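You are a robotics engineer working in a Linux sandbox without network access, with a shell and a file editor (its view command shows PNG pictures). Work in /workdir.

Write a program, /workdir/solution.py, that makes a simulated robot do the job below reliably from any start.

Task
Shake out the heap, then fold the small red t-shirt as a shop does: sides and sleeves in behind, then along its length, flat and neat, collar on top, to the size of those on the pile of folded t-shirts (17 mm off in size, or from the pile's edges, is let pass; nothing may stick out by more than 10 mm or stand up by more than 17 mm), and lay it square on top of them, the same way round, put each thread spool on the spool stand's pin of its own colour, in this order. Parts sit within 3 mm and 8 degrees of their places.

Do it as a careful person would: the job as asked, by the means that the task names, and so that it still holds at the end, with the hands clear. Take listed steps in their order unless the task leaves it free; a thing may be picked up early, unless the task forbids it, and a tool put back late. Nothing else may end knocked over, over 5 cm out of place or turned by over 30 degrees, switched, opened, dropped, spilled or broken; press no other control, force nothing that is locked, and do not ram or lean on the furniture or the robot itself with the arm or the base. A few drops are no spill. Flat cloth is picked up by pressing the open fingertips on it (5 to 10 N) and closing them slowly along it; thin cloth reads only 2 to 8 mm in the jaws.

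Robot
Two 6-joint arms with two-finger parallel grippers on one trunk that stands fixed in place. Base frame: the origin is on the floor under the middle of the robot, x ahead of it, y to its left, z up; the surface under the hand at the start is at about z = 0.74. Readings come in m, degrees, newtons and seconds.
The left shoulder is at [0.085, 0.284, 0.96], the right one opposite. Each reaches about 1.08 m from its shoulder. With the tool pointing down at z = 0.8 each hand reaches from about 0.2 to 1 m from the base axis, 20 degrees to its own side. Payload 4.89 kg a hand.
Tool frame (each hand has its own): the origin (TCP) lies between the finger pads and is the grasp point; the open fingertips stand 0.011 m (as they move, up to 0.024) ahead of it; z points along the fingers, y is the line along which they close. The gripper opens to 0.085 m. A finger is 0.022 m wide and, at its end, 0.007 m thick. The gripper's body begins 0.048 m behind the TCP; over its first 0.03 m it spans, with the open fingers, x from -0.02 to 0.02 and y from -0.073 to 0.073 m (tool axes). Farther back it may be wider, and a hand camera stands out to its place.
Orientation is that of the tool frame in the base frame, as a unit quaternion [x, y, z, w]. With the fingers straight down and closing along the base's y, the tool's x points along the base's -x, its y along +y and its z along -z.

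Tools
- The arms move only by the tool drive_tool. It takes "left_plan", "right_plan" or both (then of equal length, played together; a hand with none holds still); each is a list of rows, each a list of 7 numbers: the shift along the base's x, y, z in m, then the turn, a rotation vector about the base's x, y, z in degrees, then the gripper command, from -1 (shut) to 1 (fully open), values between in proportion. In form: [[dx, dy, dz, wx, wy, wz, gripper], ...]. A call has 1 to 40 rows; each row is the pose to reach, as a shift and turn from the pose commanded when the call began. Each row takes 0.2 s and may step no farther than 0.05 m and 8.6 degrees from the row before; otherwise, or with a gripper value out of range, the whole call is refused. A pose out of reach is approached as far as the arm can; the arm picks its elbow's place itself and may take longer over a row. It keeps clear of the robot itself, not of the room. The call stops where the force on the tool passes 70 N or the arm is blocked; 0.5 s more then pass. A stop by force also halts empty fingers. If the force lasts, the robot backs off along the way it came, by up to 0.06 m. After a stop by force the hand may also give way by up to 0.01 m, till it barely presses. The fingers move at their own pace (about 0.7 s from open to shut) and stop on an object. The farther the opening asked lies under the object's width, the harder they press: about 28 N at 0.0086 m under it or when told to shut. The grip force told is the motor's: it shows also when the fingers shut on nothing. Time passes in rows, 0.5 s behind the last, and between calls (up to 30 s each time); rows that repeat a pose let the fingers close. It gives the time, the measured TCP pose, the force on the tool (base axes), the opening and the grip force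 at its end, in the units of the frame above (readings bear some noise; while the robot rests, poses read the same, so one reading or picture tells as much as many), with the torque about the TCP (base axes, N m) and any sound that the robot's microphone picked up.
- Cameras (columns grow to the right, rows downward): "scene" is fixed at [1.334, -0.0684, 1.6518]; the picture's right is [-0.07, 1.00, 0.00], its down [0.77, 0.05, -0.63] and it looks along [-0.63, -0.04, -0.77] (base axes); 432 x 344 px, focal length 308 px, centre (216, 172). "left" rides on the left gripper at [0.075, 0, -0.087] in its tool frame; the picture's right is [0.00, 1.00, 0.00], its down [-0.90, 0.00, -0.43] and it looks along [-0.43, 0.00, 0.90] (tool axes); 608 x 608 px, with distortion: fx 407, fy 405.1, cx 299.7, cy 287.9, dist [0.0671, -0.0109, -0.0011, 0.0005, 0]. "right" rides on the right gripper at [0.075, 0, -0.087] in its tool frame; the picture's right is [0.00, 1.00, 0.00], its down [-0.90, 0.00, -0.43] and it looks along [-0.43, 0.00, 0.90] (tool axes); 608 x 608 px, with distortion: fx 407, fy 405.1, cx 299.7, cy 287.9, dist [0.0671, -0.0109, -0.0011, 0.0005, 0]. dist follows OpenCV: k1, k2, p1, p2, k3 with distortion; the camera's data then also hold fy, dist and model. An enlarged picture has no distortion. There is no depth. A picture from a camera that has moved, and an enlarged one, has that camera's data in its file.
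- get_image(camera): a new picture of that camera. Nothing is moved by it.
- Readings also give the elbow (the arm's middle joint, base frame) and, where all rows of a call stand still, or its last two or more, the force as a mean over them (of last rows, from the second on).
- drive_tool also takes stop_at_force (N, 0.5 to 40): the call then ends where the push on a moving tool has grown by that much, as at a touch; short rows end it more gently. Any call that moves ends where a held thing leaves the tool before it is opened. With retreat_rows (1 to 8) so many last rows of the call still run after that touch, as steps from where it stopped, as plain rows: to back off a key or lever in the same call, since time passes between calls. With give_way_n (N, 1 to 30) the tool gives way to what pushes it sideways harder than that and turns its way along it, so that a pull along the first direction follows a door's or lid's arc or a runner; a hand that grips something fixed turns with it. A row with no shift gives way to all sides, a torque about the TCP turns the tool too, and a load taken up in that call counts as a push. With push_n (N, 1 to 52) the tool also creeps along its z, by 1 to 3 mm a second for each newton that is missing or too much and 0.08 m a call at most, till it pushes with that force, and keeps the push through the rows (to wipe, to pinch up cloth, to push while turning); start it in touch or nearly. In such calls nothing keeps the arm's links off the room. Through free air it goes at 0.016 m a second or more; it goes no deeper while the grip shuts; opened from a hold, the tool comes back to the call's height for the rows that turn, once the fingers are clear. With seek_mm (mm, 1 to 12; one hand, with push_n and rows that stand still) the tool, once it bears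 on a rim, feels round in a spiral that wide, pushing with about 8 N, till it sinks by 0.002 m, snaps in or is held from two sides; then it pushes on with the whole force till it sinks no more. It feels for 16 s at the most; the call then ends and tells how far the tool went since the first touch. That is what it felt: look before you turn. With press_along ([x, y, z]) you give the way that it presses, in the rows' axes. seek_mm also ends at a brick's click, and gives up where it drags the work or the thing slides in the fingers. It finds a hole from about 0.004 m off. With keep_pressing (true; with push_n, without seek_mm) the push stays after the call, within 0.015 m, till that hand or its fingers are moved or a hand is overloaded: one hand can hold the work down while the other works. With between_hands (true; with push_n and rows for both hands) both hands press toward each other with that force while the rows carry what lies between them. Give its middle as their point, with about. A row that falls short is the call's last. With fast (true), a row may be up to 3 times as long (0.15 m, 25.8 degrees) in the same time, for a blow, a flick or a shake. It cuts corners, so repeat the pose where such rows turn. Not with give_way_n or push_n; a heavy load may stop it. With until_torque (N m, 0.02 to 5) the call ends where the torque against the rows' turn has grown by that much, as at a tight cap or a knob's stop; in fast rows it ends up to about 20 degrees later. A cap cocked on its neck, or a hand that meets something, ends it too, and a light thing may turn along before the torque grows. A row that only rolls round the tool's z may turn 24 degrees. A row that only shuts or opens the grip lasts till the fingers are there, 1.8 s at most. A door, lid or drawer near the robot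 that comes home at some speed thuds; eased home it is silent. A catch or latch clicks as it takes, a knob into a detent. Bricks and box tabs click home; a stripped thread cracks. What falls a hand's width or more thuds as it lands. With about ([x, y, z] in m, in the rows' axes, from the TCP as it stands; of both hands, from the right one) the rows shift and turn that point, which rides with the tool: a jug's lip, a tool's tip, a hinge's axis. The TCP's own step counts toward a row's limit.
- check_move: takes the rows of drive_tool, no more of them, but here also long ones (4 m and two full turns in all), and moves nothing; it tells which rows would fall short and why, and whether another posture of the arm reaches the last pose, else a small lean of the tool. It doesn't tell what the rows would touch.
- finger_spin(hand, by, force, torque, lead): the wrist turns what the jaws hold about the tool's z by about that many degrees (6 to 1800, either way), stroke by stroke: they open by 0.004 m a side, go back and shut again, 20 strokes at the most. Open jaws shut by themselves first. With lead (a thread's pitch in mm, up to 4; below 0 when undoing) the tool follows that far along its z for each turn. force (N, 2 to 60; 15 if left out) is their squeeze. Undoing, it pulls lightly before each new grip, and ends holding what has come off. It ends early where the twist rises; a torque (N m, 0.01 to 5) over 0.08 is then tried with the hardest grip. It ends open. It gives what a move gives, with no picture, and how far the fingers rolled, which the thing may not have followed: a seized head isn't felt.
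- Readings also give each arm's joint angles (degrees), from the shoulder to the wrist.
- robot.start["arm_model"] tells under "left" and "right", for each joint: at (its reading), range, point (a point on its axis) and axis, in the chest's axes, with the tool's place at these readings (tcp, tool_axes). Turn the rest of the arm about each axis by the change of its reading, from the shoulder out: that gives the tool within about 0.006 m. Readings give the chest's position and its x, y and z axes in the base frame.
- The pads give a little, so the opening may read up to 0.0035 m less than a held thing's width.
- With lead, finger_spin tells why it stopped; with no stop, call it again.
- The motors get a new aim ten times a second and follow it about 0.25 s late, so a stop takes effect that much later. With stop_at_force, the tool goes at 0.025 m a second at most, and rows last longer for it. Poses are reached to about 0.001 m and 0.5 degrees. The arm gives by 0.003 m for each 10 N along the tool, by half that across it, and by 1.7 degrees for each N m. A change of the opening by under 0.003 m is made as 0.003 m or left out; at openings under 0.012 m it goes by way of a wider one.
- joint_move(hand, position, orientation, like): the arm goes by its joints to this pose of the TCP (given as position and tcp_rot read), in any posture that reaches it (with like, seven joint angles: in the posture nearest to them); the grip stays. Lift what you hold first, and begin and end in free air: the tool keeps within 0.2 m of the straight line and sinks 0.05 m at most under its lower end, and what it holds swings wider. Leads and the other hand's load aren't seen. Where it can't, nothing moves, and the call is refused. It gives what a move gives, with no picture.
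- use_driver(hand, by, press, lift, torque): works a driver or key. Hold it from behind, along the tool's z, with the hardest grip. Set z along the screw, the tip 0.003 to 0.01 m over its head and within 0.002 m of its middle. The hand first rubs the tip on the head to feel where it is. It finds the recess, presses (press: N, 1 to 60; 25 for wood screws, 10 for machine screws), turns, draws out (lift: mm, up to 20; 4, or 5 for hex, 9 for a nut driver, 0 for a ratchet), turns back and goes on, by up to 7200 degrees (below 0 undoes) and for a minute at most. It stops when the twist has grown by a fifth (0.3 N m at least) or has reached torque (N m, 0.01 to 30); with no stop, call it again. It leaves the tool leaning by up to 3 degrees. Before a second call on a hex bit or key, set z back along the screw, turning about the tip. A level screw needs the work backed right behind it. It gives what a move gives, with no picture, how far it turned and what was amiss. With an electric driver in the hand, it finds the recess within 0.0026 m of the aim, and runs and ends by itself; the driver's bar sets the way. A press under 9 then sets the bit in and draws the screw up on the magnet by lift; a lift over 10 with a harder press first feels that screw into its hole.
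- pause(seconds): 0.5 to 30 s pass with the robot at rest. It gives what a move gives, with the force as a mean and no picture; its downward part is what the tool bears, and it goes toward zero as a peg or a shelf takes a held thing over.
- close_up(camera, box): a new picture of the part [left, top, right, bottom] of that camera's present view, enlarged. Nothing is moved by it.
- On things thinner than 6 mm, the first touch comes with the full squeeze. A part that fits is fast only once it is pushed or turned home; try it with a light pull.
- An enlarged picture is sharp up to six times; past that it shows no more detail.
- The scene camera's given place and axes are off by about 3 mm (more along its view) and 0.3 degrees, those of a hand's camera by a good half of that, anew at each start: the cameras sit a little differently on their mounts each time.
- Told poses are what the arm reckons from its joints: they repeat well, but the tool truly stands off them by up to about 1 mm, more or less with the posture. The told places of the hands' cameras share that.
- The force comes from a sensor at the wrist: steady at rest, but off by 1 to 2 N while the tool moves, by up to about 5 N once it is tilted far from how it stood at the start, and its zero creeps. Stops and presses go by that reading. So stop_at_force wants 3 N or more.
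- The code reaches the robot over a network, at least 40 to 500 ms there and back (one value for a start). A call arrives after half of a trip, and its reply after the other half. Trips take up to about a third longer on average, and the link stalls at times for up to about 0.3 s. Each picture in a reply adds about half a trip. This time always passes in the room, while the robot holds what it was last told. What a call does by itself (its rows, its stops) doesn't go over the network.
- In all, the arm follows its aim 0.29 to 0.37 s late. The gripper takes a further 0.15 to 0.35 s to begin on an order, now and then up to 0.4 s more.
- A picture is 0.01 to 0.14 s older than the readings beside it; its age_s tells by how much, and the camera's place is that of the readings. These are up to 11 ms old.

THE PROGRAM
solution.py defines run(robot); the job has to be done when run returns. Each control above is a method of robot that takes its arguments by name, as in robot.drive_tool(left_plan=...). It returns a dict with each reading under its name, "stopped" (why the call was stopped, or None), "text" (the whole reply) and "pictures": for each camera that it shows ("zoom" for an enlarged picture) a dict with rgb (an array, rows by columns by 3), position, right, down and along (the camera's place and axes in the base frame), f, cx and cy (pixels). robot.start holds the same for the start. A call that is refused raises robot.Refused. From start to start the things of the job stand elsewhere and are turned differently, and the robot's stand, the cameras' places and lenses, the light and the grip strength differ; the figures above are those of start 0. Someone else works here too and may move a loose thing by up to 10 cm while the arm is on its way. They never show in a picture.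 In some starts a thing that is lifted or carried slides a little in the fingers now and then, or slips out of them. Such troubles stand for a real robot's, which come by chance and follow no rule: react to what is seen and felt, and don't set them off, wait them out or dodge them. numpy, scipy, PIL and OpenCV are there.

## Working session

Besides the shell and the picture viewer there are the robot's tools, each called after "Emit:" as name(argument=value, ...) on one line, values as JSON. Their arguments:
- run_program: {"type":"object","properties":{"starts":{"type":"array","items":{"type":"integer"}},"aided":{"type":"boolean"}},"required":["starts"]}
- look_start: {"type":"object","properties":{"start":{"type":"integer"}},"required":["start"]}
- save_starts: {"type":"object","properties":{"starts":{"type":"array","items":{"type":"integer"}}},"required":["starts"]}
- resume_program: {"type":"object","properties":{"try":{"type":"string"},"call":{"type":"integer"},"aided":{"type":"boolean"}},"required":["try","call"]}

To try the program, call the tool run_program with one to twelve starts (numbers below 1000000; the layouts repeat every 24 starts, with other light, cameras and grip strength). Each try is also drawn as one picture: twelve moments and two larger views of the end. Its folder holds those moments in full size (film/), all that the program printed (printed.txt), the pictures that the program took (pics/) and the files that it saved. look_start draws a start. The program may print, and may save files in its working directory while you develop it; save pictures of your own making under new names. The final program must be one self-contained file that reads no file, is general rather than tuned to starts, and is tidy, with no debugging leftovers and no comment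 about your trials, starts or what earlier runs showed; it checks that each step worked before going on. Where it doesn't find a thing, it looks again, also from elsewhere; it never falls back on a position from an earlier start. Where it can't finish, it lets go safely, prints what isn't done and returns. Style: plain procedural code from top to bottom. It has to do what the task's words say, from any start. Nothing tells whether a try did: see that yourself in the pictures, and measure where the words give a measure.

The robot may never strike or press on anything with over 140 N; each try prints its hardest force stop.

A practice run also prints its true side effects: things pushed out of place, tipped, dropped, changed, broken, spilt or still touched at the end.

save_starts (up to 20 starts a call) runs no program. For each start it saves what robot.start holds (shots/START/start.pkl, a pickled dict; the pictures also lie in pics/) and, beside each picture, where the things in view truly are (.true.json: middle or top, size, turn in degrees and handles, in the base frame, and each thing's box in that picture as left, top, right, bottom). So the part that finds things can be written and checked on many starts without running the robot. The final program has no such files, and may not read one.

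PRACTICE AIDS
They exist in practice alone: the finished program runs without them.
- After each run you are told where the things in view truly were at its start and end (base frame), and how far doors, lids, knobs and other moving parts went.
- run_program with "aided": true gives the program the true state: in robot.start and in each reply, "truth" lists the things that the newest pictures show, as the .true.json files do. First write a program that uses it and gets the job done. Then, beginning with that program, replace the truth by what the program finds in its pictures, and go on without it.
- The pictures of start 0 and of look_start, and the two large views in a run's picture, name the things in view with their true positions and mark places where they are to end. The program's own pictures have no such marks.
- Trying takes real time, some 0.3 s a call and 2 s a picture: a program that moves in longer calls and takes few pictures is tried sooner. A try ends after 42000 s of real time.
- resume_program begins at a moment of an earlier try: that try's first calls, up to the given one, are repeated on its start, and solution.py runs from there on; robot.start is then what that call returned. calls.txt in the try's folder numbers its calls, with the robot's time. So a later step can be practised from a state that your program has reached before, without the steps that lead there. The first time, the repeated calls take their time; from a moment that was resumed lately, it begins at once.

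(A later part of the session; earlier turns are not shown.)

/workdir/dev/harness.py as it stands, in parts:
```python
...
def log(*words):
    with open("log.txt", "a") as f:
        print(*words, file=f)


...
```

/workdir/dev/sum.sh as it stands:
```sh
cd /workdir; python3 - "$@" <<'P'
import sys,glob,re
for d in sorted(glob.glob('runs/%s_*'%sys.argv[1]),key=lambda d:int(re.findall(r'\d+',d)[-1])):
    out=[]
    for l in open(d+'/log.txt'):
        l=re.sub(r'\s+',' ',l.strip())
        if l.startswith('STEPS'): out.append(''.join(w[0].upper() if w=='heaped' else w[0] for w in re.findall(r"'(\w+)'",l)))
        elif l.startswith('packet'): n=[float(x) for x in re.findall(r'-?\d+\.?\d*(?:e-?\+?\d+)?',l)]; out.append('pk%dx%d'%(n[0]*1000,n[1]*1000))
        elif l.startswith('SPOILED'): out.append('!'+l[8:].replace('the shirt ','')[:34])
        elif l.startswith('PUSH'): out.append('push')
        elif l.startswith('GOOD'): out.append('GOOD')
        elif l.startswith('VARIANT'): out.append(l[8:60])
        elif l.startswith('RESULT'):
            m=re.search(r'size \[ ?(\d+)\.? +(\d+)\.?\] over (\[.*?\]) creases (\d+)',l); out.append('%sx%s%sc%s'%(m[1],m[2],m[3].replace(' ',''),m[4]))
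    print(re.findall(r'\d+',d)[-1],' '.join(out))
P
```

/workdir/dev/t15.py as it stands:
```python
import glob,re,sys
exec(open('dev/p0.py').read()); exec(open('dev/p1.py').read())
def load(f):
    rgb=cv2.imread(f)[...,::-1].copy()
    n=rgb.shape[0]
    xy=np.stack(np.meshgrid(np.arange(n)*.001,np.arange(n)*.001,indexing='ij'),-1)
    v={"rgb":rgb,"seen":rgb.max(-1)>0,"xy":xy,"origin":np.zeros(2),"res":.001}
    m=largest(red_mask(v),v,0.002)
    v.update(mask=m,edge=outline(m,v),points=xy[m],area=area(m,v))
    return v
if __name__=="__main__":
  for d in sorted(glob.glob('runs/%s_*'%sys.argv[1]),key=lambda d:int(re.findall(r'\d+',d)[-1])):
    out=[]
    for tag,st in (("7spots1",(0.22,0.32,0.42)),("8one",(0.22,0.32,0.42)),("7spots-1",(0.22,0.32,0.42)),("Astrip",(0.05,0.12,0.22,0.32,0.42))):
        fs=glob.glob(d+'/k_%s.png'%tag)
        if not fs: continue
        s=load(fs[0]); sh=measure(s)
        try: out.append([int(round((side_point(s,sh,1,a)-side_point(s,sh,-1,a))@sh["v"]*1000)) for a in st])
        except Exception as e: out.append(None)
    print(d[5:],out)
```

Emit:
run_program(starts=[48,51,31,37,44,28,30,42,43,46,47,35], aided=true)

```text
start 48: the program ran to its end; ended at 477 s after 239 calls; force stops 0; side effects: none; picture: runs/024_start48/film.png
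truly, at the start (base frame, m): small red t-shirt middle [0.994, -0.391, 0.772], its own corners (two of the hem, then the upper outer ends) [[0.917, -0.371, 0.741], [0.988, -0.386, 0.741], [1.011, -0.5, 0.741], [0.964, -0.301, 0.741]], the middle of its top edge [1.067, -0.438, 0.745], 21% lying open; red thread spool middle [0.55, 0.305, 0.767], turned 8.0 degrees; orange thread spool middle [0.67, 0.172, 0.752], turned 2.0 degrees; yellow thread spool middle [0.623, 0.346, 0.767], turned 90.0 degrees; green thread spool middle [0.582, 0.228, 0.767], turned 85.0 degrees; blue thread spool middle [0.568, 0.346, 0.767], turned 90.0 degrees; purple thread spool middle [0.677, 0.346, 0.767], turned 90.0 degrees; black thread spool middle [0.623, 0.29, 0.767], turned 90.0 degrees; grey sewing board middle [0.705, 0.29, 0.744], turned -90.0 degrees; spool stand middle [0.797, 0.29, 0.77], turned -90.0 degrees
truly, at the end (base frame, m): small red t-shirt middle [0.658, -0.459, 0.795], its own corners (two of the hem, then the upper outer ends) [[0.764, -0.432, 0.786], [0.738, -0.484, 0.787], [0.688, -0.399, 0.795], [0.696, -0.502, 0.8]], the middle of its top edge [0.773, -0.458, 0.782], 27% lying open; red thread spool middle [0.758, 0.343, 0.781], turned 7.0 degrees; orange thread spool middle [0.758, 0.289, 0.781], turned 36.0 degrees; yellow thread spool middle [0.757, 0.235, 0.781], turned 90.0 degrees; green thread spool middle [0.797, 0.316, 0.781], turned 81.0 degrees; blue thread spool middle [0.797, 0.262, 0.781], turned 61.0 degrees; purple thread spool middle [0.837, 0.343, 0.781], turned 90.0 degrees; black thread spool middle [0.838, 0.235, 0.781], turned 90.0 degrees; grey sewing board middle [0.705, 0.29, 0.744], turned -90.0 degrees; spool stand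 middle [0.797, 0.29, 0.77], turned -90.0 degrees; folded t-shirt middle [0.659, -0.46, 0.771], turned -89.0 degrees; folded t-shirt middle [0.674, -0.455, 0.75], turned -92.0 degrees
Done.

start 51: the program ran to its end; ended at 470 s after 215 calls; force stops 0; side effects: none; picture: runs/024_start51/film.png
truly, at the start (base frame, m): small red t-shirt middle [1.033, -0.452, 0.772], its own corners (two of the hem, then the upper outer ends) [[0.956, -0.433, 0.741], [1.027, -0.447, 0.741], [1.051, -0.561, 0.741], [1.003, -0.362, 0.741]], the middle of its top edge [1.106, -0.498, 0.745], 20% lying open; red thread spool middle [0.618, 0.34, 0.767], turned 90.0 degrees; orange thread spool middle [0.7, 0.211, 0.758], turned -24.0 degrees; yellow thread spool middle [0.687, 0.417, 0.767], turned -72.0 degrees; green thread spool middle [0.578, 0.25, 0.758], turned -122.0 degrees; blue thread spool middle [0.618, 0.396, 0.767], turned 90.0 degrees; purple thread spool middle [0.727, 0.396, 0.767], turned 90.0 degrees; black thread spool middle [0.673, 0.34, 0.767], turned 90.0 degrees; grey sewing board middle [0.755, 0.34, 0.744], turned -90.0 degrees; spool stand middle [0.847, 0.34, 0.77], turned -90.0 degrees; folded t-shirt middle [0.771, -0.403, 0.771], turned -81.0 degrees; folded t-shirt middle [0.782, -0.391, 0.75], turned -83.0 degrees
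truly, at the end (base frame, m): small red t-shirt middle [0.759, -0.401, 0.793], its own corners (two of the hem, then the upper outer ends) [[0.855, -0.336, 0.787], [0.89, -0.46, 0.776], [0.752, -0.347, 0.791], [0.791, -0.446, 0.794]], the middle of its top edge [0.864, -0.368, 0.783], 28% lying open; red thread spool middle [0.807, 0.394, 0.781], turned 90.0 degrees; orange thread spool middle [0.806, 0.34, 0.781], turned -24.0 degrees; yellow thread spool middle [0.807, 0.286, 0.781], turned -72.0 degrees; green thread spool middle [0.847, 0.367, 0.781], turned -122.0 degrees; blue thread spool middle [0.847, 0.313, 0.781], turned 90.0 degrees; purple thread spool middle [0.888, 0.394, 0.781], turned 102.0 degrees; black thread spool middle [0.888, 0.286, 0.781], turned 90.0 degrees; grey sewing board middle [0.755, 0.34, 0.744], turned -90.0 degrees; spool stand middle [0.847, 0.34, 0.77], turned -90.0 degrees
Done.

start 31: the program ran to its end; ended at 521 s after 251 calls; force stops 0; side effects: none; picture: runs/024_start31/film.png
truly, at the start (base frame, m): small red t-shirt middle [0.772, -0.478, 0.772], its own corners (two of the hem, then the upper outer ends) [[0.693, -0.472, 0.741], [0.766, -0.474, 0.741], [0.808, -0.583, 0.741], [0.728, -0.395, 0.741]], the middle of its top edge [0.852, -0.512, 0.745], 21% lying open; red thread spool middle [0.385, 0.273, 0.767], turned -91.0 degrees; orange thread spool middle [0.554, 0.161, 0.758], turned -13.0 degrees; yellow thread spool middle [0.423, 0.346, 0.767], turned 90.0 degrees; green thread spool middle [0.377, 0.17, 0.752], turned -173.0 degrees; blue thread spool middle [0.346, 0.346, 0.767], turned -46.0 degrees; purple thread spool middle [0.477, 0.405, 0.752], turned 3.0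 degrees; black thread spool middle [0.439, 0.275, 0.767], turned 169.0 degrees; spool stand middle [0.597, 0.29, 0.77], turned -90.0 degrees; grey sewing board middle [0.505, 0.29, 0.744], turned -90.0 degrees
truly, at the end (base frame, m): small red t-shirt middle [0.445, -0.448, 0.794], its own corners (two of the hem, then the upper outer ends) [[0.546, -0.453, 0.786], [0.539, -0.552, 0.783], [0.473, -0.406, 0.791], [0.461, -0.504, 0.791]], the middle of its top edge [0.546, -0.473, 0.786], 27% lying open; red thread spool middle [0.556, 0.344, 0.781], turned -91.0 degrees; orange thread spool middle [0.557, 0.29, 0.781], turned -12.0 degrees; yellow thread spool middle [0.557, 0.236, 0.781], turned 97.0 degrees; green thread spool middle [0.597, 0.316, 0.781], turned 100.0 degrees; blue thread spool middle [0.598, 0.262, 0.781], turned -45.0 degrees; purple thread spool middle [0.637, 0.344, 0.781], turned -117.0 degrees; black thread spool middle [0.637, 0.236, 0.781], turned 170.0 degrees; folded t-shirt middle [0.449, -0.45, 0.771], turned -108.0 degrees; grey sewing board middle [0.505, 0.29, 0.744], turned -90.0 degrees; spool stand middle [0.597, 0.29, 0.77], turned -90.0 degrees; folded t-shirt middle [0.459, -0.448, 0.75], turned -111.0 degrees
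Done.

start 37: the program ran to its end; ended at 581 s after 251 calls; force stops 0; side effects: none; picture: runs/024_start37/film.png
truly, at the start (base frame, m): small red t-shirt middle [0.929, -0.277, 0.772], its own corners (two of the hem, then the upper outer ends) [[0.851, -0.263, 0.741], [0.923, -0.272, 0.741], [0.954, -0.384, 0.741], [0.893, -0.189, 0.741]], the middle of its top edge [1.005, -0.318, 0.745], 21% lying open; red thread spool middle [0.528, 0.39, 0.767], turned 23.0 degrees; orange thread spool middle [0.627, 0.334, 0.767], turned 90.0 degrees; yellow thread spool middle [0.588, 0.466, 0.767], turned 94.0 degrees; green thread spool middle [0.518, 0.334, 0.767], turned 90.0 degrees; blue thread spool middle [0.456, 0.467, 0.752], turned 97.0 degrees; purple thread spool middle [0.627, 0.446, 0.767], turned 90.0 degrees; black thread spool middle [0.573, 0.39, 0.767], turned 90.0 degrees; grey sewing board middle [0.655, 0.39, 0.744], turned -90.0 degrees; spool stand middle [0.747, 0.39, 0.77], turned -90.0 degrees; folded t-shirt middle [0.654, -0.317, 0.771], turned -119.0 degrees; folded t-shirt middle [0.663, -0.314, 0.75], turned -122.0 degrees
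truly, at the end (base frame, m): small red t-shirt middle [0.65, -0.314, 0.794], its own corners (two of the hem, then the upper outer ends) [[0.778, -0.326, 0.785], [0.722, -0.428, 0.772], [0.688, -0.282, 0.796], [0.65, -0.373, 0.791]], the middle of its top edge [0.745, -0.36, 0.789], 27% lying open; red thread spool middle [0.706, 0.444, 0.781], turned 23.0 degrees; orange thread spool middle [0.706, 0.39, 0.781], turned 90.0 degrees; yellow thread spool middle [0.707, 0.336, 0.781], turned 171.0 degrees; green thread spool middle [0.747, 0.417, 0.781], turned 90.0 degrees; blue thread spool middle [0.746, 0.364, 0.781], turned 116.0 degrees; purple thread spool middle [0.786, 0.444, 0.781], turned 89.0 degrees; black thread spool middle [0.787, 0.336, 0.781], turned 89.0 degrees; grey sewing board middle [0.654, 0.39, 0.744], turned -90.0 degrees; spool stand middle [0.746, 0.39, 0.77], turned -90.0 degrees; folded t-shirt middle [0.648, -0.314, 0.771], turned -119.0 degrees; folded t-shirt middle [0.663, -0.314, 0.75], turned -122.0 degrees
Done.

start 44: the program ran to its end; ended at 450 s after 219 calls; force stops 0; side effects: none; picture: runs/024_start44/film.png
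truly, at the start (base frame, m): small red t-shirt middle [0.741, -0.751, 0.772], its own corners (two of the hem, then the upper outer ends) [[0.667, -0.779, 0.741], [0.734, -0.75, 0.741], [0.818, -0.831, 0.741], [0.666, -0.694, 0.741]], the middle of its top edge [0.828, -0.748, 0.745], 21% lying open; red thread spool middle [0.318, 0.04, 0.767], turned 90.0 degrees; orange thread spool middle [0.506, -0.071, 0.758], turned -130.0 degrees; yellow thread spool middle [0.373, 0.096, 0.767], turned 90.0 degrees; green thread spool middle [0.291, -0.012, 0.767], turned 158.0 degrees; blue thread spool middle [0.311, 0.109, 0.767], turned -151.0 degrees; purple thread spool middle [0.427, 0.096, 0.767], turned 90.0 degrees; black thread spool middle [0.407, 0.048, 0.767], turned -8.0 degrees; spool stand middle [0.547, 0.04, 0.77], turned -90.0 degrees; grey sewing board middle [0.455, 0.04, 0.744], turned -90.0 degrees; folded t-shirt middle [0.39, -0.686, 0.771], turned -76.0 degrees; folded t-shirt middle [0.4, -0.673, 0.75], turned -79.0 degrees
truly, at the end (base frame, m): small red t-shirt middle [0.382, -0.692, 0.795], its own corners (two of the hem, then the upper outer ends) [[0.471, -0.586, 0.79], [0.482, -0.698, 0.789], [0.404, -0.627, 0.796], [0.425, -0.731, 0.806]], the middle of its top edge [0.494, -0.686, 0.783], 27% lying open; red thread spool middle [0.507, 0.094, 0.781], turned 90.0 degrees; orange thread spool middle [0.507, 0.04, 0.781], turned -131.0 degrees; yellow thread spool middle [0.507, -0.014, 0.781], turned 90.0 degrees; green thread spool middle [0.547, 0.067, 0.781], turned 158.0 degrees; blue thread spool middle [0.547, 0.013, 0.781], turned -151.0 degrees; purple thread spool middle [0.587, 0.095, 0.781], turned 90.0 degrees;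 black thread spool middle [0.588, -0.014, 0.781], turned -7.0 degrees; folded t-shirt middle [0.382, -0.686, 0.771], turned -74.0 degrees; grey sewing board middle [0.455, 0.04, 0.744], turned -90.0 degrees; spool stand middle [0.547, 0.04, 0.77], turned -90.0 degrees; folded t-shirt middle [0.399, -0.673, 0.75], turned -79.0 degrees
Done.

start 28: the program ran to its end; ended at 608 s after 264 calls; force stops 0; side effects: none; picture: runs/024_start28/film.png
truly, at the start (base frame, m): small red t-shirt middle [0.877, -0.44, 0.772], its own corners (two of the hem, then the upper outer ends) [[0.798, -0.43, 0.741], [0.871, -0.436, 0.741], [0.907, -0.547, 0.741], [0.837, -0.354, 0.741]], the middle of its top edge [0.955, -0.478, 0.745], 21% lying open; red thread spool middle [0.449, 0.214, 0.767], turned 82.0 degrees; orange thread spool middle [0.523, 0.13, 0.758], turned 138.0 degrees; yellow thread spool middle [0.523, 0.361, 0.752], turned -173.0 degrees; green thread spool middle [0.448, 0.169, 0.767], turned 11.0 degrees; blue thread spool middle [0.489, 0.345, 0.752], turned 171.0 degrees; purple thread spool middle [0.577, 0.296, 0.767], turned 90.0 degrees; black thread spool middle [0.507, 0.205, 0.767], turned 9.0 degrees; grey sewing board middle [0.605, 0.24, 0.744], turned -90.0 degrees; spool stand middle [0.697, 0.24, 0.77], turned -90.0 degrees
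truly, at the end (base frame, m): small red t-shirt middle [0.544, -0.495, 0.794], its own corners (two of the hem, then the upper outer ends) [[0.639, -0.484, 0.79], [0.638, -0.499, 0.794], [0.578, -0.44, 0.794], [0.568, -0.559, 0.794]], the middle of its top edge [0.65, -0.505, 0.784], 25% lying open; red thread spool middle [0.657, 0.294, 0.781], turned 127.0 degrees; orange thread spool middle [0.658, 0.24, 0.781], turned 140.0 degrees; yellow thread spool middle [0.657, 0.186, 0.781], turned 172.0 degrees; green thread spool middle [0.697, 0.267, 0.781], turned 11.0 degrees; blue thread spool middle [0.697, 0.213, 0.781], turned -153.0 degrees; purple thread spool middle [0.737, 0.294, 0.781], turned 90.0 degrees; black thread spool middle [0.737, 0.186, 0.781], turned 8.0 degrees; grey sewing board middle [0.605, 0.24, 0.744], turned -90.0 degrees; spool stand middle [0.697, 0.24, 0.77], turned -90.0 degrees; folded t-shirt middle [0.559, -0.503, 0.771], turned -100.0 degrees; folded t-shirt middle [0.569, -0.506, 0.75], turned -102.0 degrees
Done.

start 30: the program ran to its end; ended at 549 s after 243 calls; force stops 0; side effects: none; picture: runs/024_start30/film.png
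truly, at the start (base frame, m): small red t-shirt middle [0.943, -0.498, 0.772], its own corners (two of the hem, then the upper outer ends) [[0.864, -0.504, 0.741], [0.936, -0.495, 0.741], [0.994, -0.596, 0.741], [0.887, -0.422, 0.741]], the middle of its top edge [1.027, -0.519, 0.745], 20% lying open; red thread spool middle [0.461, 0.192, 0.752], turned 87.0 degrees; orange thread spool middle [0.658, 0.131, 0.752], turned -173.0 degrees; yellow thread spool middle [0.573, 0.296, 0.767], turned 90.0 degrees; green thread spool middle [0.543, 0.167, 0.767], turned 170.0 degrees; blue thread spool middle [0.529, 0.257, 0.767], turned 103.0 degrees; purple thread spool middle [0.611, 0.311, 0.767], turned -93.0 degrees; black thread spool middle [0.573, 0.24, 0.767], turned 90.0 degrees; grey sewing board middle [0.655, 0.24, 0.744], turned -90.0 degrees; spool stand middle [0.747, 0.24, 0.77], turned -90.0 degrees; folded t-shirt middle [0.639, -0.466, 0.771], turned -96.0 degrees; folded t-shirt middle [0.649, -0.469, 0.75], turned -99.0 degrees
truly, at the end (base frame, m): small red t-shirt middle [0.626, -0.459, 0.793], its own corners (two of the hem, then the upper outer ends) [[0.735, -0.447, 0.787], [0.739, -0.516, 0.792], [0.643, -0.402, 0.794], [0.659, -0.52, 0.796]], the middle of its top edge [0.733, -0.464, 0.789], 25% lying open; red thread spool middle [0.707, 0.295, 0.781], turned -77.0 degrees; orange thread spool middle [0.707, 0.241, 0.781], turned -77.0 degrees; yellow thread spool middle [0.708, 0.186, 0.781], turned 90.0 degrees; green thread spool middle [0.747, 0.268, 0.781], turned 170.0 degrees; blue thread spool middle [0.748, 0.213, 0.781], turned 104.0 degrees; purple thread spool middle [0.788, 0.295, 0.781], turned -93.0 degrees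; black thread spool middle [0.787, 0.187, 0.781], turned 90.0 degrees; grey sewing board middle [0.655, 0.24, 0.744], turned -90.0 degrees; spool stand middle [0.747, 0.24, 0.77], turned -90.0 degrees; folded t-shirt middle [0.639, -0.466, 0.771], turned -96.0 degrees; folded t-shirt middle [0.649, -0.469, 0.75], turned -99.0 degrees
Done.

start 42: the program ran to its end; ended at 579 s after 255 calls; force stops 0; side effects: none; picture: runs/024_start42/film.png
truly, at the start (base frame, m): small red t-shirt middle [0.974, -0.488, 0.772], its own corners (two of the hem, then the upper outer ends) [[0.895, -0.495, 0.741], [0.967, -0.484, 0.741], [1.027, -0.584, 0.741], [0.915, -0.413, 0.741]], the middle of its top edge [1.058, -0.507, 0.745], 20% lying open; red thread spool middle [0.507, 0.252, 0.767], turned 68.0 degrees; orange thread spool middle [0.627, 0.216, 0.767], turned 62.0 degrees; yellow thread spool middle [0.573, 0.296, 0.767], turned 90.0 degrees; green thread spool middle [0.518, 0.184, 0.767], turned 90.0 degrees; blue thread spool middle [0.458, 0.322, 0.752], turned -95.0 degrees; purple thread spool middle [0.623, 0.323, 0.767], turned -128.0 degrees; black thread spool middle [0.573, 0.24, 0.767], turned 90.0 degrees; grey sewing board middle [0.655, 0.24, 0.744], turned -90.0 degrees; spool stand middle [0.747, 0.24, 0.77], turned -90.0 degrees; folded t-shirt middle [0.613, -0.484, 0.771], turned -84.0 degrees; folded t-shirt middle [0.625, -0.476, 0.75], turned -87.0 degrees
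truly, at the end (base frame, m): small red t-shirt middle [0.603, -0.487, 0.795], its own corners (two of the hem, then the upper outer ends) [[0.704, -0.441, 0.786], [0.699, -0.492, 0.786], [0.637, -0.428, 0.803], [0.639, -0.553, 0.798]], the middle of its top edge [0.713, -0.483, 0.783], 25% lying open; red thread spool middle [0.707, 0.294, 0.781], turned 68.0 degrees; orange thread spool middle [0.707, 0.24, 0.781], turned 62.0 degrees; yellow thread spool middle [0.708, 0.187, 0.781], turned 90.0 degrees; green thread spool middle [0.747, 0.266, 0.781], turned 90.0 degrees; blue thread spool middle [0.746, 0.213, 0.781], turned 142.0 degrees; purple thread spool middle [0.788, 0.294, 0.781], turned -128.0 degrees; black thread spool middle [0.787, 0.186, 0.781], turned 90.0 degrees; grey sewing board middle [0.655, 0.24, 0.744], turned -90.0 degrees; spool stand middle [0.747, 0.24, 0.77], turned -90.0 degrees; folded t-shirt middle [0.613, -0.484, 0.771], turned -84.0 degrees; folded t-shirt middle [0.625, -0.476, 0.75], turned -87.0 degrees
Done.

start 43: the program ran to its end; ended at 490 s after 235 calls; force stops 0; side effects: none; picture: runs/024_start43/film.png
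truly, at the start (base frame, m): small red t-shirt middle [0.946, -0.458, 0.772], its own corners (two of the hem, then the upper outer ends) [[0.869, -0.475, 0.741], [0.939, -0.456, 0.741], [1.011, -0.548, 0.741], [0.88, -0.391, 0.741]], the middle of its top edge [1.033, -0.468, 0.745], 20% lying open; red thread spool middle [0.518, 0.24, 0.767], turned 90.0 degrees; orange thread spool middle [0.655, 0.133, 0.752], turned -3.0 degrees; yellow thread spool middle [0.559, 0.302, 0.767], turned -124.0 degrees; green thread spool middle [0.534, 0.166, 0.767], turned -165.0 degrees; blue thread spool middle [0.503, 0.292, 0.767], turned -85.0 degrees; purple thread spool middle [0.627, 0.296, 0.767], turned 90.0 degrees; black thread spool middle [0.61, 0.213, 0.767], turned 71.0 degrees; grey sewing board middle [0.655, 0.24, 0.744], turned -90.0 degrees; spool stand middle [0.747, 0.24, 0.77], turned -90.0 degrees
truly, at the end (base frame, m): small red t-shirt middle [0.602, -0.463, 0.794], its own corners (two of the hem, then the upper outer ends) [[0.694, -0.448, 0.794], [0.697, -0.468, 0.79], [0.609, -0.413, 0.799], [0.645, -0.521, 0.796]], the middle of its top edge [0.715, -0.453, 0.783], 26% lying open; red thread spool middle [0.707, 0.294, 0.781], turned 92.0 degrees; orange thread spool middle [0.707, 0.24, 0.781], turned -39.0 degrees; yellow thread spool middle [0.707, 0.186, 0.781], turned -124.0 degrees; green thread spool middle [0.747, 0.267, 0.781], turned -165.0 degrees; blue thread spool middle [0.747, 0.213, 0.781], turned -85.0 degrees; purple thread spool middle [0.787, 0.294, 0.781], turned 90.0 degrees; black thread spool middle [0.787, 0.186, 0.781], turned 71.0 degrees; grey sewing board middle [0.655, 0.24, 0.744], turned -90.0 degrees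; spool stand middle [0.747, 0.24, 0.77], turned -90.0 degrees; folded t-shirt middle [0.615, -0.47, 0.771], turned -90.0 degrees; folded t-shirt middle [0.625, -0.467, 0.75], turned -93.0 degrees
Done.

start 46: the program ran to its end; ended at 1018 s after 422 calls; force stops 0; side effects: none; picture: runs/024_start46/film.png
truly, at the start (base frame, m): small red t-shirt middle [0.971, -0.36, 0.772], its own corners (two of the hem, then the upper outer ends) [[0.894, -0.343, 0.741], [0.966, -0.355, 0.741], [0.992, -0.468, 0.741], [0.94, -0.271, 0.741]], the middle of its top edge [1.046, -0.404, 0.745], 21% lying open; red thread spool middle [0.518, 0.34, 0.767], turned 90.0 degrees; orange thread spool middle [0.648, 0.301, 0.767], turned -137.0 degrees; yellow thread spool middle [0.57, 0.415, 0.767], turned 15.0 degrees; green thread spool middle [0.533, 0.271, 0.767], turned 170.0 degrees; blue thread spool middle [0.482, 0.442, 0.752], turned 39.0 degrees; purple thread spool middle [0.631, 0.423, 0.767], turned -158.0 degrees; black thread spool middle [0.598, 0.336, 0.767], turned -125.0 degrees; grey sewing board middle [0.655, 0.34, 0.744], turned -90.0 degrees; spool stand middle [0.747, 0.34, 0.77], turned -90.0 degrees; folded t-shirt middle [0.585, -0.403, 0.771], turned -85.0 degrees; folded t-shirt middle [0.597, -0.395, 0.75], turned -87.0 degrees
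truly, at the end (base frame, m): small red t-shirt middle [0.572, -0.404, 0.794], its own corners (two of the hem, then the upper outer ends) [[0.661, -0.385, 0.785], [0.698, -0.475, 0.783], [0.569, -0.344, 0.79], [0.622, -0.448, 0.797]], the middle of its top edge [0.668, -0.379, 0.783], 27% lying open; red thread spool middle [0.707, 0.393, 0.781], turned 100.0 degrees; orange thread spool middle [0.708, 0.339, 0.781], turned -143.0 degrees; yellow thread spool middle [0.708, 0.285, 0.781], turned 15.0 degrees; green thread spool middle [0.748, 0.366, 0.781], turned 171.0 degrees; blue thread spool middle [0.748, 0.312, 0.781], turned -34.0 degrees; purple thread spool middle [0.788, 0.394, 0.781], turned -157.0 degrees; black thread spool middle [0.788, 0.286, 0.781], turned -125.0 degrees; grey sewing board middle [0.655, 0.34, 0.744], turned -90.0 degrees; spool stand middle [0.747, 0.339, 0.77], turned -90.0 degrees; folded t-shirt middle [0.583, -0.4, 0.771], turned -82.0 degrees; folded t-shirt middle [0.597, -0.395, 0.75], turned -87.0 degrees
Done.

start 47: the program ran to its end; ended at 464 s after 211 calls; force stops 0; side effects: none; picture: runs/024_start47/film.png
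truly, at the start (base frame, m): small red t-shirt middle [0.815, -0.32, 0.772], its own corners (two of the hem, then the upper outer ends) [[0.736, -0.323, 0.741], [0.809, -0.316, 0.741], [0.862, -0.42, 0.741], [0.762, -0.242, 0.741]], the middle of its top edge [0.899, -0.344, 0.745], 21% lying open; red thread spool middle [0.342, 0.384, 0.767], turned 179.0 degrees; orange thread spool middle [0.432, 0.261, 0.758], turned -168.0 degrees; yellow thread spool middle [0.423, 0.446, 0.767], turned 90.0 degrees; green thread spool middle [0.362, 0.31, 0.767], turned 7.0 degrees; blue thread spool middle [0.346, 0.446, 0.767], turned 119.0 degrees; purple thread spool middle [0.501, 0.451, 0.767], turned -118.0 degrees; black thread spool middle [0.413, 0.359, 0.767], turned -105.0 degrees; spool stand middle [0.597, 0.39, 0.77], turned -90.0 degrees; grey sewing board middle [0.505, 0.39, 0.744], turned -90.0 degrees; folded t-shirt middle [0.51, -0.337, 0.771], turned -107.0 degrees; folded t-shirt middle [0.52, -0.336, 0.75], turned -109.0 degrees
truly, at the end (base frame, m): small red t-shirt middle [0.502, -0.336, 0.794], its own corners (two of the hem, then the upper outer ends) [[0.593, -0.346, 0.79], [0.582, -0.373, 0.789], [0.532, -0.297, 0.794], [0.538, -0.409, 0.801]], the middle of its top edge [0.612, -0.365, 0.783], 27% lying open; red thread spool middle [0.558, 0.444, 0.781], turned 179.0 degrees; orange thread spool middle [0.557, 0.39, 0.781], turned -169.0 degrees; yellow thread spool middle [0.558, 0.337, 0.781], turned 90.0 degrees; green thread spool middle [0.596, 0.418, 0.781], turned 6.0 degrees; blue thread spool middle [0.598, 0.364, 0.781], turned 118.0 degrees; purple thread spool middle [0.638, 0.444, 0.781], turned -117.0 degrees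; black thread spool middle [0.637, 0.337, 0.781], turned -107.0 degrees; folded t-shirt middle [0.51, -0.337, 0.771], turned -107.0 degrees; grey sewing board middle [0.505, 0.39, 0.744], turned -90.0 degrees; spool stand middle [0.597, 0.39, 0.77], turned -90.0 degrees; folded t-shirt middle [0.52, -0.336, 0.75], turned -109.0 degrees
Done.

start 35: the program ran to its end; ended at 559 s after 268 calls; force stops 0; side effects: none; picture: runs/024_start35/film.png
truly, at the start (base frame, m): small red t-shirt middle [1.0, -0.393, 0.772], its own corners (two of the hem, then the upper outer ends) [[0.926, -0.42, 0.741], [0.993, -0.392, 0.741], [1.076, -0.474, 0.741], [0.926, -0.335, 0.741]], the middle of its top edge [1.087, -0.391, 0.745], 21% lying open; red thread spool middle [0.568, 0.34, 0.767], turned 90.0 degrees; orange thread spool middle [0.657, 0.226, 0.752], turned -178.0 degrees; yellow thread spool middle [0.623, 0.396, 0.767], turned 90.0 degrees; green thread spool middle [0.568, 0.284, 0.767], turned 90.0 degrees; blue thread spool middle [0.545, 0.388, 0.767], turned 173.0 degrees; purple thread spool middle [0.681, 0.412, 0.767], turned 26.0 degrees; black thread spool middle [0.623, 0.34, 0.767], turned 90.0 degrees; grey sewing board middle [0.705, 0.34, 0.744], turned -90.0 degrees; spool stand middle [0.797, 0.34, 0.77], turned -90.0 degrees; folded t-shirt middle [0.649, -0.409, 0.771], turned -92.0 degrees; folded t-shirt middle [0.659, -0.408, 0.75], turned -95.0 degrees
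truly, at the end (base frame, m): small red t-shirt middle [0.645, -0.413, 0.794], its own corners (two of the hem, then the upper outer ends) [[0.746, -0.401, 0.786], [0.749, -0.502, 0.787], [0.665, -0.373, 0.795], [0.676, -0.468, 0.793]], the middle of its top edge [0.756, -0.392, 0.783], 27% lying open; red thread spool middle [0.759, 0.392, 0.781], turned -115.0 degrees; orange thread spool middle [0.759, 0.339, 0.781], turned 75.0 degrees; yellow thread spool middle [0.761, 0.285, 0.781], turned 79.0 degrees; green thread spool middle [0.799, 0.367, 0.781], turned 91.0 degrees; blue thread spool middle [0.799, 0.313, 0.781], turned 175.0 degrees; purple thread spool middle [0.838, 0.395, 0.781], turned 28.0 degrees; black thread spool middle [0.841, 0.286, 0.781], turned 84.0 degrees; grey sewing board middle [0.705, 0.34, 0.744], turned -90.0 degrees; spool stand middle [0.799, 0.339, 0.77], turned -89.0 degrees; folded t-shirt middle [0.649, -0.409, 0.771], turned -92.0 degrees; folded t-shirt middle [0.659, -0.408, 0.75], turned -95.0 degrees
Done.
```

```bash
cd /workdir; sh dev/sum.sh 024; python3 dev/t15.py 024; for d in runs/024_*; do echo $d $(grep "^TRUE" $d/log.txt | tail -1); done; grep -l "other arm" runs/024*/log.txt; python3 dev/grid.py 024 Zlast 4 380
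```

```text
28 Hdhl pk224x178 226x173[4,9,-2,0]c0 229x174[5,12,2,0]c3
30 Hdhl pk229x179 233x187[1,5,0,-4]c14 232x183[1,7,3,-4]c12
31 Hdhl pk218x183 226x188[3,-1,-1,1]c0 230x188[7,5,3,2]c0
35 Hdhl pk227x183 235x204[6,4,-2,6]c0 228x182[9,2,-1,6]c0
37 Hdhl pk226x185 230x195[13,-13,1,5]c0 230x198[14,-6,2,6]c0 push 229x197[6,1,3,6]c0
42 Hdhl !does not lie flat hl pk222x176 222x171[1,4,-5,0]c0 223x174[4,4,-5,1]c0
43 Hdhl pk217x179 230x178[4,7,4,-6]c0 231x178[6,7,5,-6]c0
44 Hdhl pk221x176 232x186[8,5,-5,11]c0 235x184[12,4,-4,9]c0 push 234x185[5,9,-5,9]c0 push 235x184[5,9,-2,6]c0
46 Hdhl pk224x176 238x196[1,9,5,11]c286 235x196[8,10,6,11]c272 !does not lie smoothly on the pile Hhhhlhl !does not lie flat hl !does not lie flat hl pk219x175 233x192[0,8,0,9]c130 235x193[2,8,1,11]c98 push 237x193[2,9,5,5]c113
47 Hdhl pk219x183 228x180[5,5,-2,2]c0 231x181[10,4,0,3]c0
48 Hdhl pk225x184 234x180[10,3,-1,0]c0 235x179[14,1,0,-2]c0 push 231x178[6,5,-1,-1]c0
51 Hdhl pk226x185 235x200[3,5,4,12]c163 232x199[7,6,5,13]c176 push 231x198[7,7,10,9]c206
024_start28 [[324, 328, 325], [244, 248, 245], [247, 250, 248], [177, 174, 172, 165, 154]]
024_start30 [[328, 326, 313], [235, 235, 219], [241, 238, 226], [178, 178, 173, 171, 160]]
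024_start31 [[324, 326, 325], [236, 236, 237], [245, 242, 242], [180, 178, 174, 170, 165]]
024_start35 [[326, 325, 324], [233, 236, 235], [239, 243, 244], [179, 179, 178, 175, 170]]
024_start37 [[327, 327, 325], [247, 247, 237], [249, 250, 245], [179, 182, 181, 178, 171]]
024_start42 [[324, 325, 323], [239, 241, 236], [245, 247, 243], [173, 172, 169, 165, 159]]
024_start43 [[325, 325, 319], [235, 235, 230], [246, 244, 236], [178, 177, 172, 168, 159]]
024_start44 [[327, 328, 328], [241, 237, 233], [250, 247, 243], [174, 174, 171, 170, 164]]
024_start46 [[318, 319, 320], [238, 238, 238], [246, 247, 244], [172, 173, 172, 170, 164]]
024_start47 [[328, 329, 327], [237, 236, 230], [246, 244, 236], [182, 179, 173, 170, 165]]
024_start48 [[325, 326, 326], [241, 239, 239], [250, 249, 248], [178, 179, 177, 175, 169]]
024_start51 [[328, 325, 325], [245, 244, 239], [250, 250, 246], [174, 178, 176, 175, 171]]
runs/024_start28 TRUE top 31 neck (91, 11) corners [(-119, 76), (-102, -85), (86, 89), (105, -65)] hem [(77, 30), (78, 15)]
runs/024_start30 TRUE top 30 neck (95, 10) corners [(-113, 81), (-102, -83), (90, -75), (92, 87)] hem [(96, 27), (106, -41)]
runs/024_start31 TRUE top 30 neck (101, 8) corners [(-104, 84), (-95, -86), (96, 95), (117, -70)] hem [(95, 27), (117, -70)]
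runs/024_start35 TRUE top 31 neck (108, 19) corners [(-100, 80), (-89, -90), (103, -91), (112, 84)] hem [(98, 10), (103, -91)]
runs/024_start37 TRUE top 31 neck (102, 7) corners [(-99, 80), (-96, -81), (95, 94), (120, -70)] hem [(115, 52), (115, -64)]
runs/024_start42 TRUE top 31 neck (100, -9) corners [(-110, -79), (-101, 83), (97, -85), (102, 70)] hem [(96, 33), (85, -17)]
runs/024_start43 TRUE top 31 neck (101, 16) corners [(-116, 78), (-100, -83), (94, 94), (107, -62)] hem [(80, 21), (83, 1)]
runs/024_start44 TRUE top 33 neck (103, -26) corners [(-113, -80), (-98, 77), (99, -92), (106, 76)] hem [(106, 76), (88, -35)]
runs/024_start46 TRUE top 32 neck (86, 16) corners [(-113, 83), (-98, -86), (90, 96), (110, -93)] hem [(79, 10), (106, -83)]
runs/024_start47 TRUE top 29 neck (107, -1) corners [(-105, -76), (-103, 80), (101, 83), (104, -91)] hem [(84, 12), (81, -17)]
runs/024_start48 TRUE top 30 neck (110, 0) corners [(-101, -82), (-95, 86), (105, -87), (105, 88)] hem [(102, 26), (74, -25)]
runs/024_start51 TRUE top 33 neck (100, 17) corners [(-111, 81), (-93, -92), (91, 95), (116, -83)] hem [(96, 50), (109, -78)]
```

View /workdir/view/m.png

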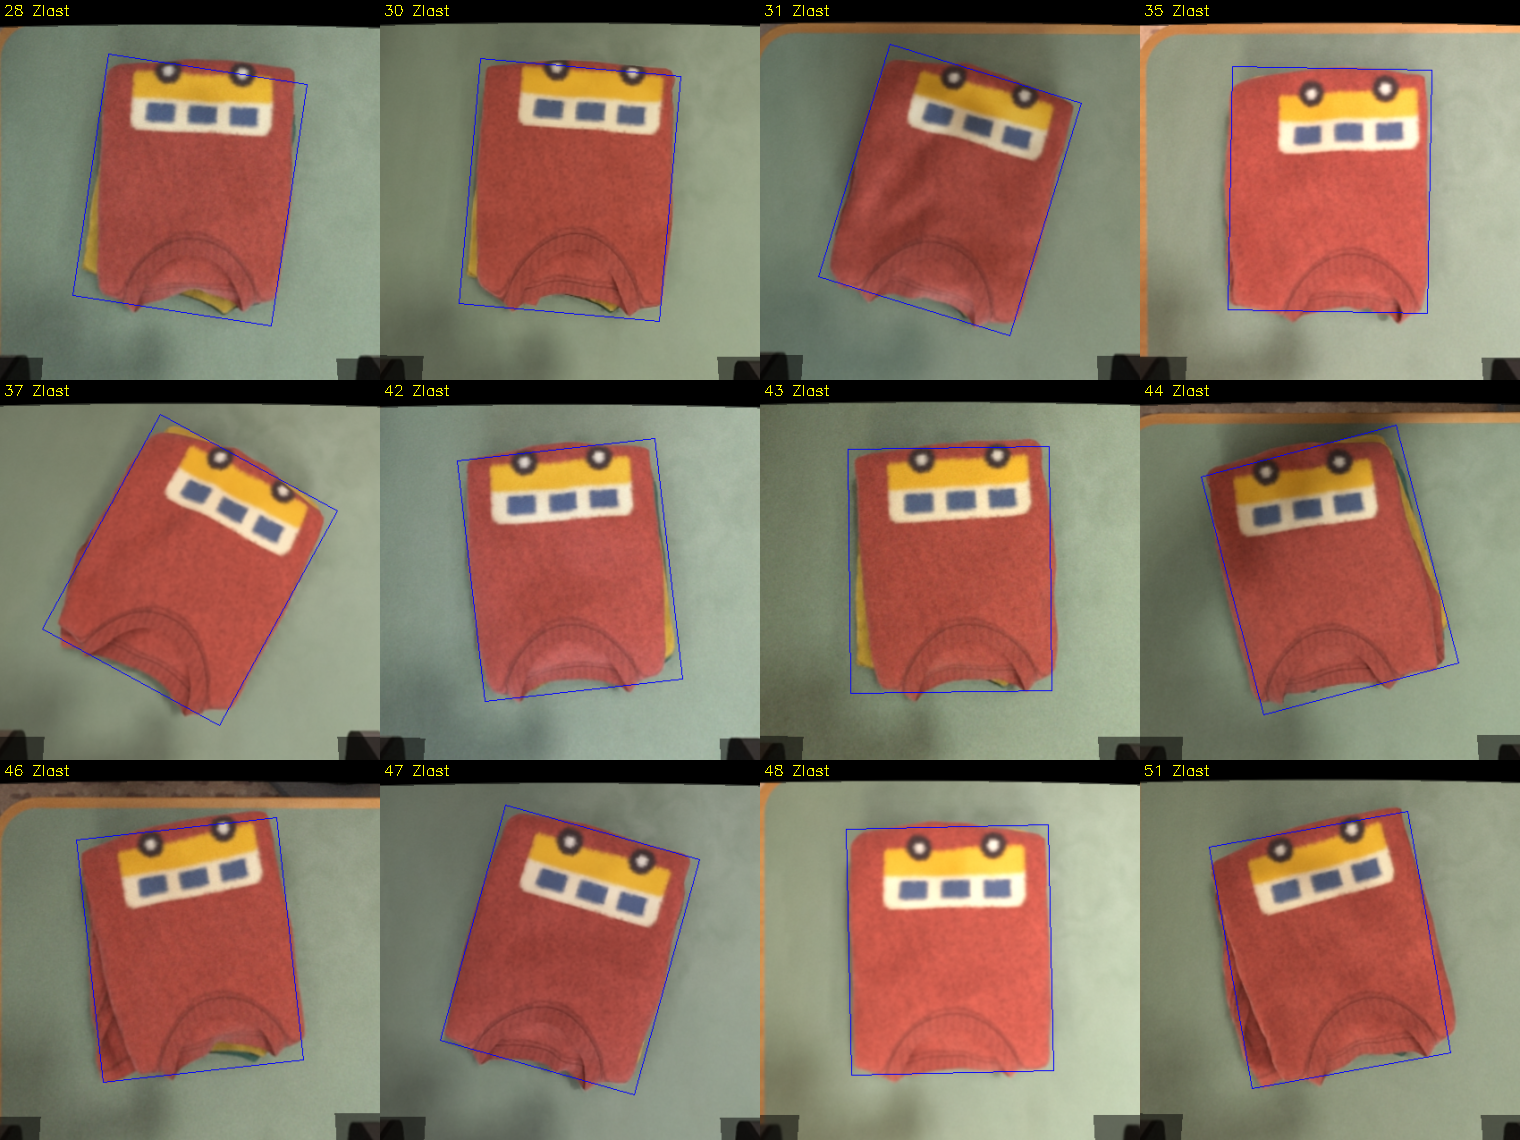

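```bash
cd /workdir && cat > dev/t19.py <<'E'
import glob,re,sys,numpy as np
for d in sorted([x for r in sys.argv[1].split(',') for x in glob.glob('runs/%s_*'%r)],key=lambda d:(d[5:8],int(re.findall(r'\d+',d)[-1]))):
    out=[]; T=None; first=False
    for l in open(d+'/log.txt'):
        if 'TRUTH' in l:
            m=re.search(r'own (\[\[.*?\]\]) neck (\[.*?\]) .* corners (\[\[.*\]\])',l); T=[np.array(eval(x)) for x in m.groups()]
        tag='strip' if l.startswith('strip [') else 'pk' if l.startswith('packet') else 'on' if l.startswith('RESULT') and first else None
        if tag and T:
            first=tag=='pk'
            own,neck,c=T; mid=c[:,:2].mean(0); a=(c[:,:2]-mid)@(neck[:2]-mid); u=c[a>0,:2].mean(0)-c[a<0,:2].mean(0); u/=np.linalg.norm(u); v=np.array([-u[1],u[0]])*(1 if tag=='on' else -1)
            f=lambda p:'%d,%d'%((p[:2]-neck[:2])@u*1000,(p[:2]-mid)@v*1000)
            out.append('%s n%d H(%s)(%s) C(%s)(%s)'%(tag,(neck[:2]-mid)@v*1000,*map(f,own))+('\n      ' if tag=='on' else ''))
    print(d[5:].replace('_start',':'),' '.join(out).rstrip())
E
python3 dev/t19.py 023,024; python3 - <<'E'
import cv2,glob,numpy as np
rows=[]
for s in (46,51,35,48):
    d=f'runs/024_start{s}/'
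    fs=[sorted(glob.glob(d+p))[-1] for p in ('k_Astrip.png','k_s*packet.png','k_s*hanging.png')]
    st=[f for f in sorted(glob.glob(d+'k_s*stack.png')) if f>fs[2]][0]
    ims=[cv2.resize(cv2.imread(fs[0])[140:660,100:620],(400,400),interpolation=cv2.INTER_AREA),cv2.imread(fs[1])[160:560,160:560],cv2.resize(cv2.imread(fs[2]),(500,400)),cv2.resize(cv2.imread(st),(400,400))]
    r=np.hstack(ims).copy(); cv2.putText(r,str(s),(5,20),0,0.7,(0,255,255),2); rows.append(r)
cv2.imwrite('view/m.png',np.vstack(rows))
E
```

```text
023:0 strip n0 H(-423,11)(-420,-17) C(-97,48)(-92,-51) pk n-7 H(19,16)(20,-20) C(-93,45)(-92,-57) on n-20 H(-5,42)(-6,-52) C(-91,48)(-96,-59)
023:1 strip n0 H(-418,10)(-416,-11) C(-88,59)(-77,-63) pk n8 H(16,16)(19,-15) C(-90,62)(-72,-60) on n-4 H(0,25)(-22,-23) C(-90,63)(-74,-63)
023:2 strip n-3 H(-415,2)(-418,-33) C(-107,41)(-93,-47) pk n5 H(16,1)(24,-37) C(-107,47)(-93,-43) on n0 H(-10,17)(-1,-39) C(-85,43)(-81,-47)
       strip n12 H(-408,13)(-411,-33) C(-75,49)(-76,-56) pk n8 H(26,18)(27,-36) C(-72,48)(-78,-60) on n6 H(-11,46)(-18,-42) C(-58,49)(-56,-61)
023:3 
023:4 strip n-6 H(-411,-1)(-419,-34) C(-95,58)(-60,-55) pk n2 H(9,10)(24,-31) C(-93,64)(-58,-49) on n-10 H(-23,10)(-2,-41) C(-89,66)(-50,-58)
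023:5 strip n-3 H(-416,9)(-412,-14) C(-88,62)(-79,-50) pk n-1 H(17,12)(22,-18) C(-87,62)(-77,-51) on n-5 H(0,35)(-2,-38) C(-67,62)(-71,-53)
023:7 strip n4 H(-408,-4)(-418,-54) C(-92,48)(-80,-59) pk n13 H(24,-4)(48,-49) C(-93,51)(-76,-57) on n-5 H(0,2)(28,-65) C(-101,56)(-82,-57)
023:8 strip n-6 H(-414,20)(-419,-12) C(-96,60)(-75,-55) pk n-16 H(20,18)(23,-22) C(-92,55)(-76,-62) on n-10 H(-6,30)(0,-31) C(-91,64)(-72,-59)
023:9 strip n-3 H(-412,2)(-413,-52) C(-96,61)(-72,-63) pk n3 H(17,13)(24,-46) C(-98,64)(-67,-60) on n-6 H(-9,17)(-3,-63) C(-93,62)(-63,-60)
       strip n1 H(-422,9)(-412,-22) C(-91,55)(-100,-54) pk n6 H(22,22)(16,-25) C(-90,59)(-96,-52) on n8 H(-13,59)(6,-56) C(-73,60)(-95,-60)
023:10 strip n-4 H(-416,2)(-417,-32) C(-88,52)(-76,-61) pk n11 H(27,7)(28,-32) C(-89,60)(-69,-55) on n1 H(-3,9)(-4,-36) C(-98,60)(-74,-53)
       strip n-5 H(-414,9)(-412,-27) C(-97,51)(-73,-51) pk n-10 H(8,18)(17,-27) C(-97,45)(-74,-57) on n-5 H(-15,29)(-8,-23) C(-104,45)(-70,-57)
023:13 strip n3 H(-401,14)(-398,-7) C(-71,54)(-63,-51) pk n3 H(20,22)(24,-10) C(-71,57)(-67,-50) on n11 H(-17,19)(-19,-13) C(-70,53)(-60,-53)
023:20 strip n-6 H(-415,7)(-410,-18) C(-96,49)(-87,-49) pk n7 H(13,5)(22,-18) C(-96,59)(-81,-40) on n-4 H(-20,12)(-15,-89) C(-104,60)(-83,-45)
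       strip n6 H(-424,27)(-416,-29) C(-86,45)(-94,-48) pk n-1 H(24,30)(30,-37) C(-81,42)(-97,-52) on n-3 H(2,58)(18,-88) C(-76,34)(-101,-55)
024:28 strip n0 H(-418,3)(-409,-15) C(-85,50)(-94,-58) pk n-7 H(26,11)(14,-9) C(-80,47)(-94,-62) on n5 H(-10,29)(-17,10) C(-72,61)(-71,-53)
024:30 strip n3 H(-417,-1)(-407,-34) C(-97,47)(-67,-58) pk n1 H(32,3)(38,-42) C(-90,51)(-68,-60) on n0 H(2,18)(10,-48) C(-92,57)(-67,-56)
024:31 strip n-5 H(-420,6)(-419,-24) C(-94,42)(-83,-52) pk n-2 H(20,10)(16,-26) C(-94,45)(-81,-52) on n-8 H(-2,13)(16,-79) C(-85,42)(-72,-52)
024:35 strip n14 H(-423,9)(-411,-31) C(-84,34)(-83,-52) pk n24 H(18,6)(9,-23) C(-82,41)(-79,-47) on n21 H(-9,14)(0,-85) C(-87,40)(-75,-51)
024:37 strip n0 H(-422,32)(-419,-20) C(-95,44)(-95,-44) pk n2 H(24,17)(10,-19) C(-90,43)(-94,-45) on n-6 H(19,40)(14,-74) C(-83,43)(-75,-54)
024:42 strip n5 H(-424,8)(-416,-5) C(-89,55)(-88,-59) pk n15 H(17,13)(21,-10) C(-89,63)(-82,-55) on n-7 H(-4,34)(-9,-16) C(-66,55)(-76,-67)
024:43 strip n4 H(-416,3)(-412,-19) C(-96,45)(-73,-49) pk n1 H(13,3)(16,-20) C(-91,46)(-73,-51) on n4 H(-19,10)(-14,-11) C(-98,50)(-72,-56)
024:44 strip n-5 H(-411,1)(-421,-17) C(-100,49)(-95,-40) pk n-2 H(12,12)(18,-22) C(-98,52)(-95,-38) on n-18 H(10,85)(-3,-25) C(-66,61)(-66,-44)
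024:46 strip n5 H(-419,12)(-420,-20) C(-88,50)(-96,-35) pk n5 H(23,9)(30,-28) C(-83,52)(-94,-35) on n25 H(-3,43)(24,-87) C(-81,72)(-73,-22)
       strip n-3 H(-419,10)(-417,-14) C(-99,46)(-78,-58) pk n4 H(19,1)(27,-26) C(-97,53)(-76,-53) on n12 H(-8,6)(20,-81) C(-91,61)(-51,-44)
024:47 strip n0 H(-414,0)(-419,-16) C(-98,46)(-68,-57) pk n-3 H(17,11)(21,-15) C(-92,48)(-68,-61) on n4 H(-18,16)(-19,-12) C(-88,46)(-54,-57)
024:48 strip n0 H(-415,6)(-417,-14) C(-84,50)(-85,-40) pk n9 H(10,11)(4,-17) C(-82,58)(-83,-36) on n-2 H(-5,27)(-34,-24) C(-81,61)(-73,-41)
024:51 strip n-4 H(-419,20)(-420,-15) C(-101,42)(-87,-56) pk n2 H(18,17)(22,-31) C(-97,48)(-85,-50) on n7 H(0,41)(8,-80) C(-99,56)(-83,-46)
```

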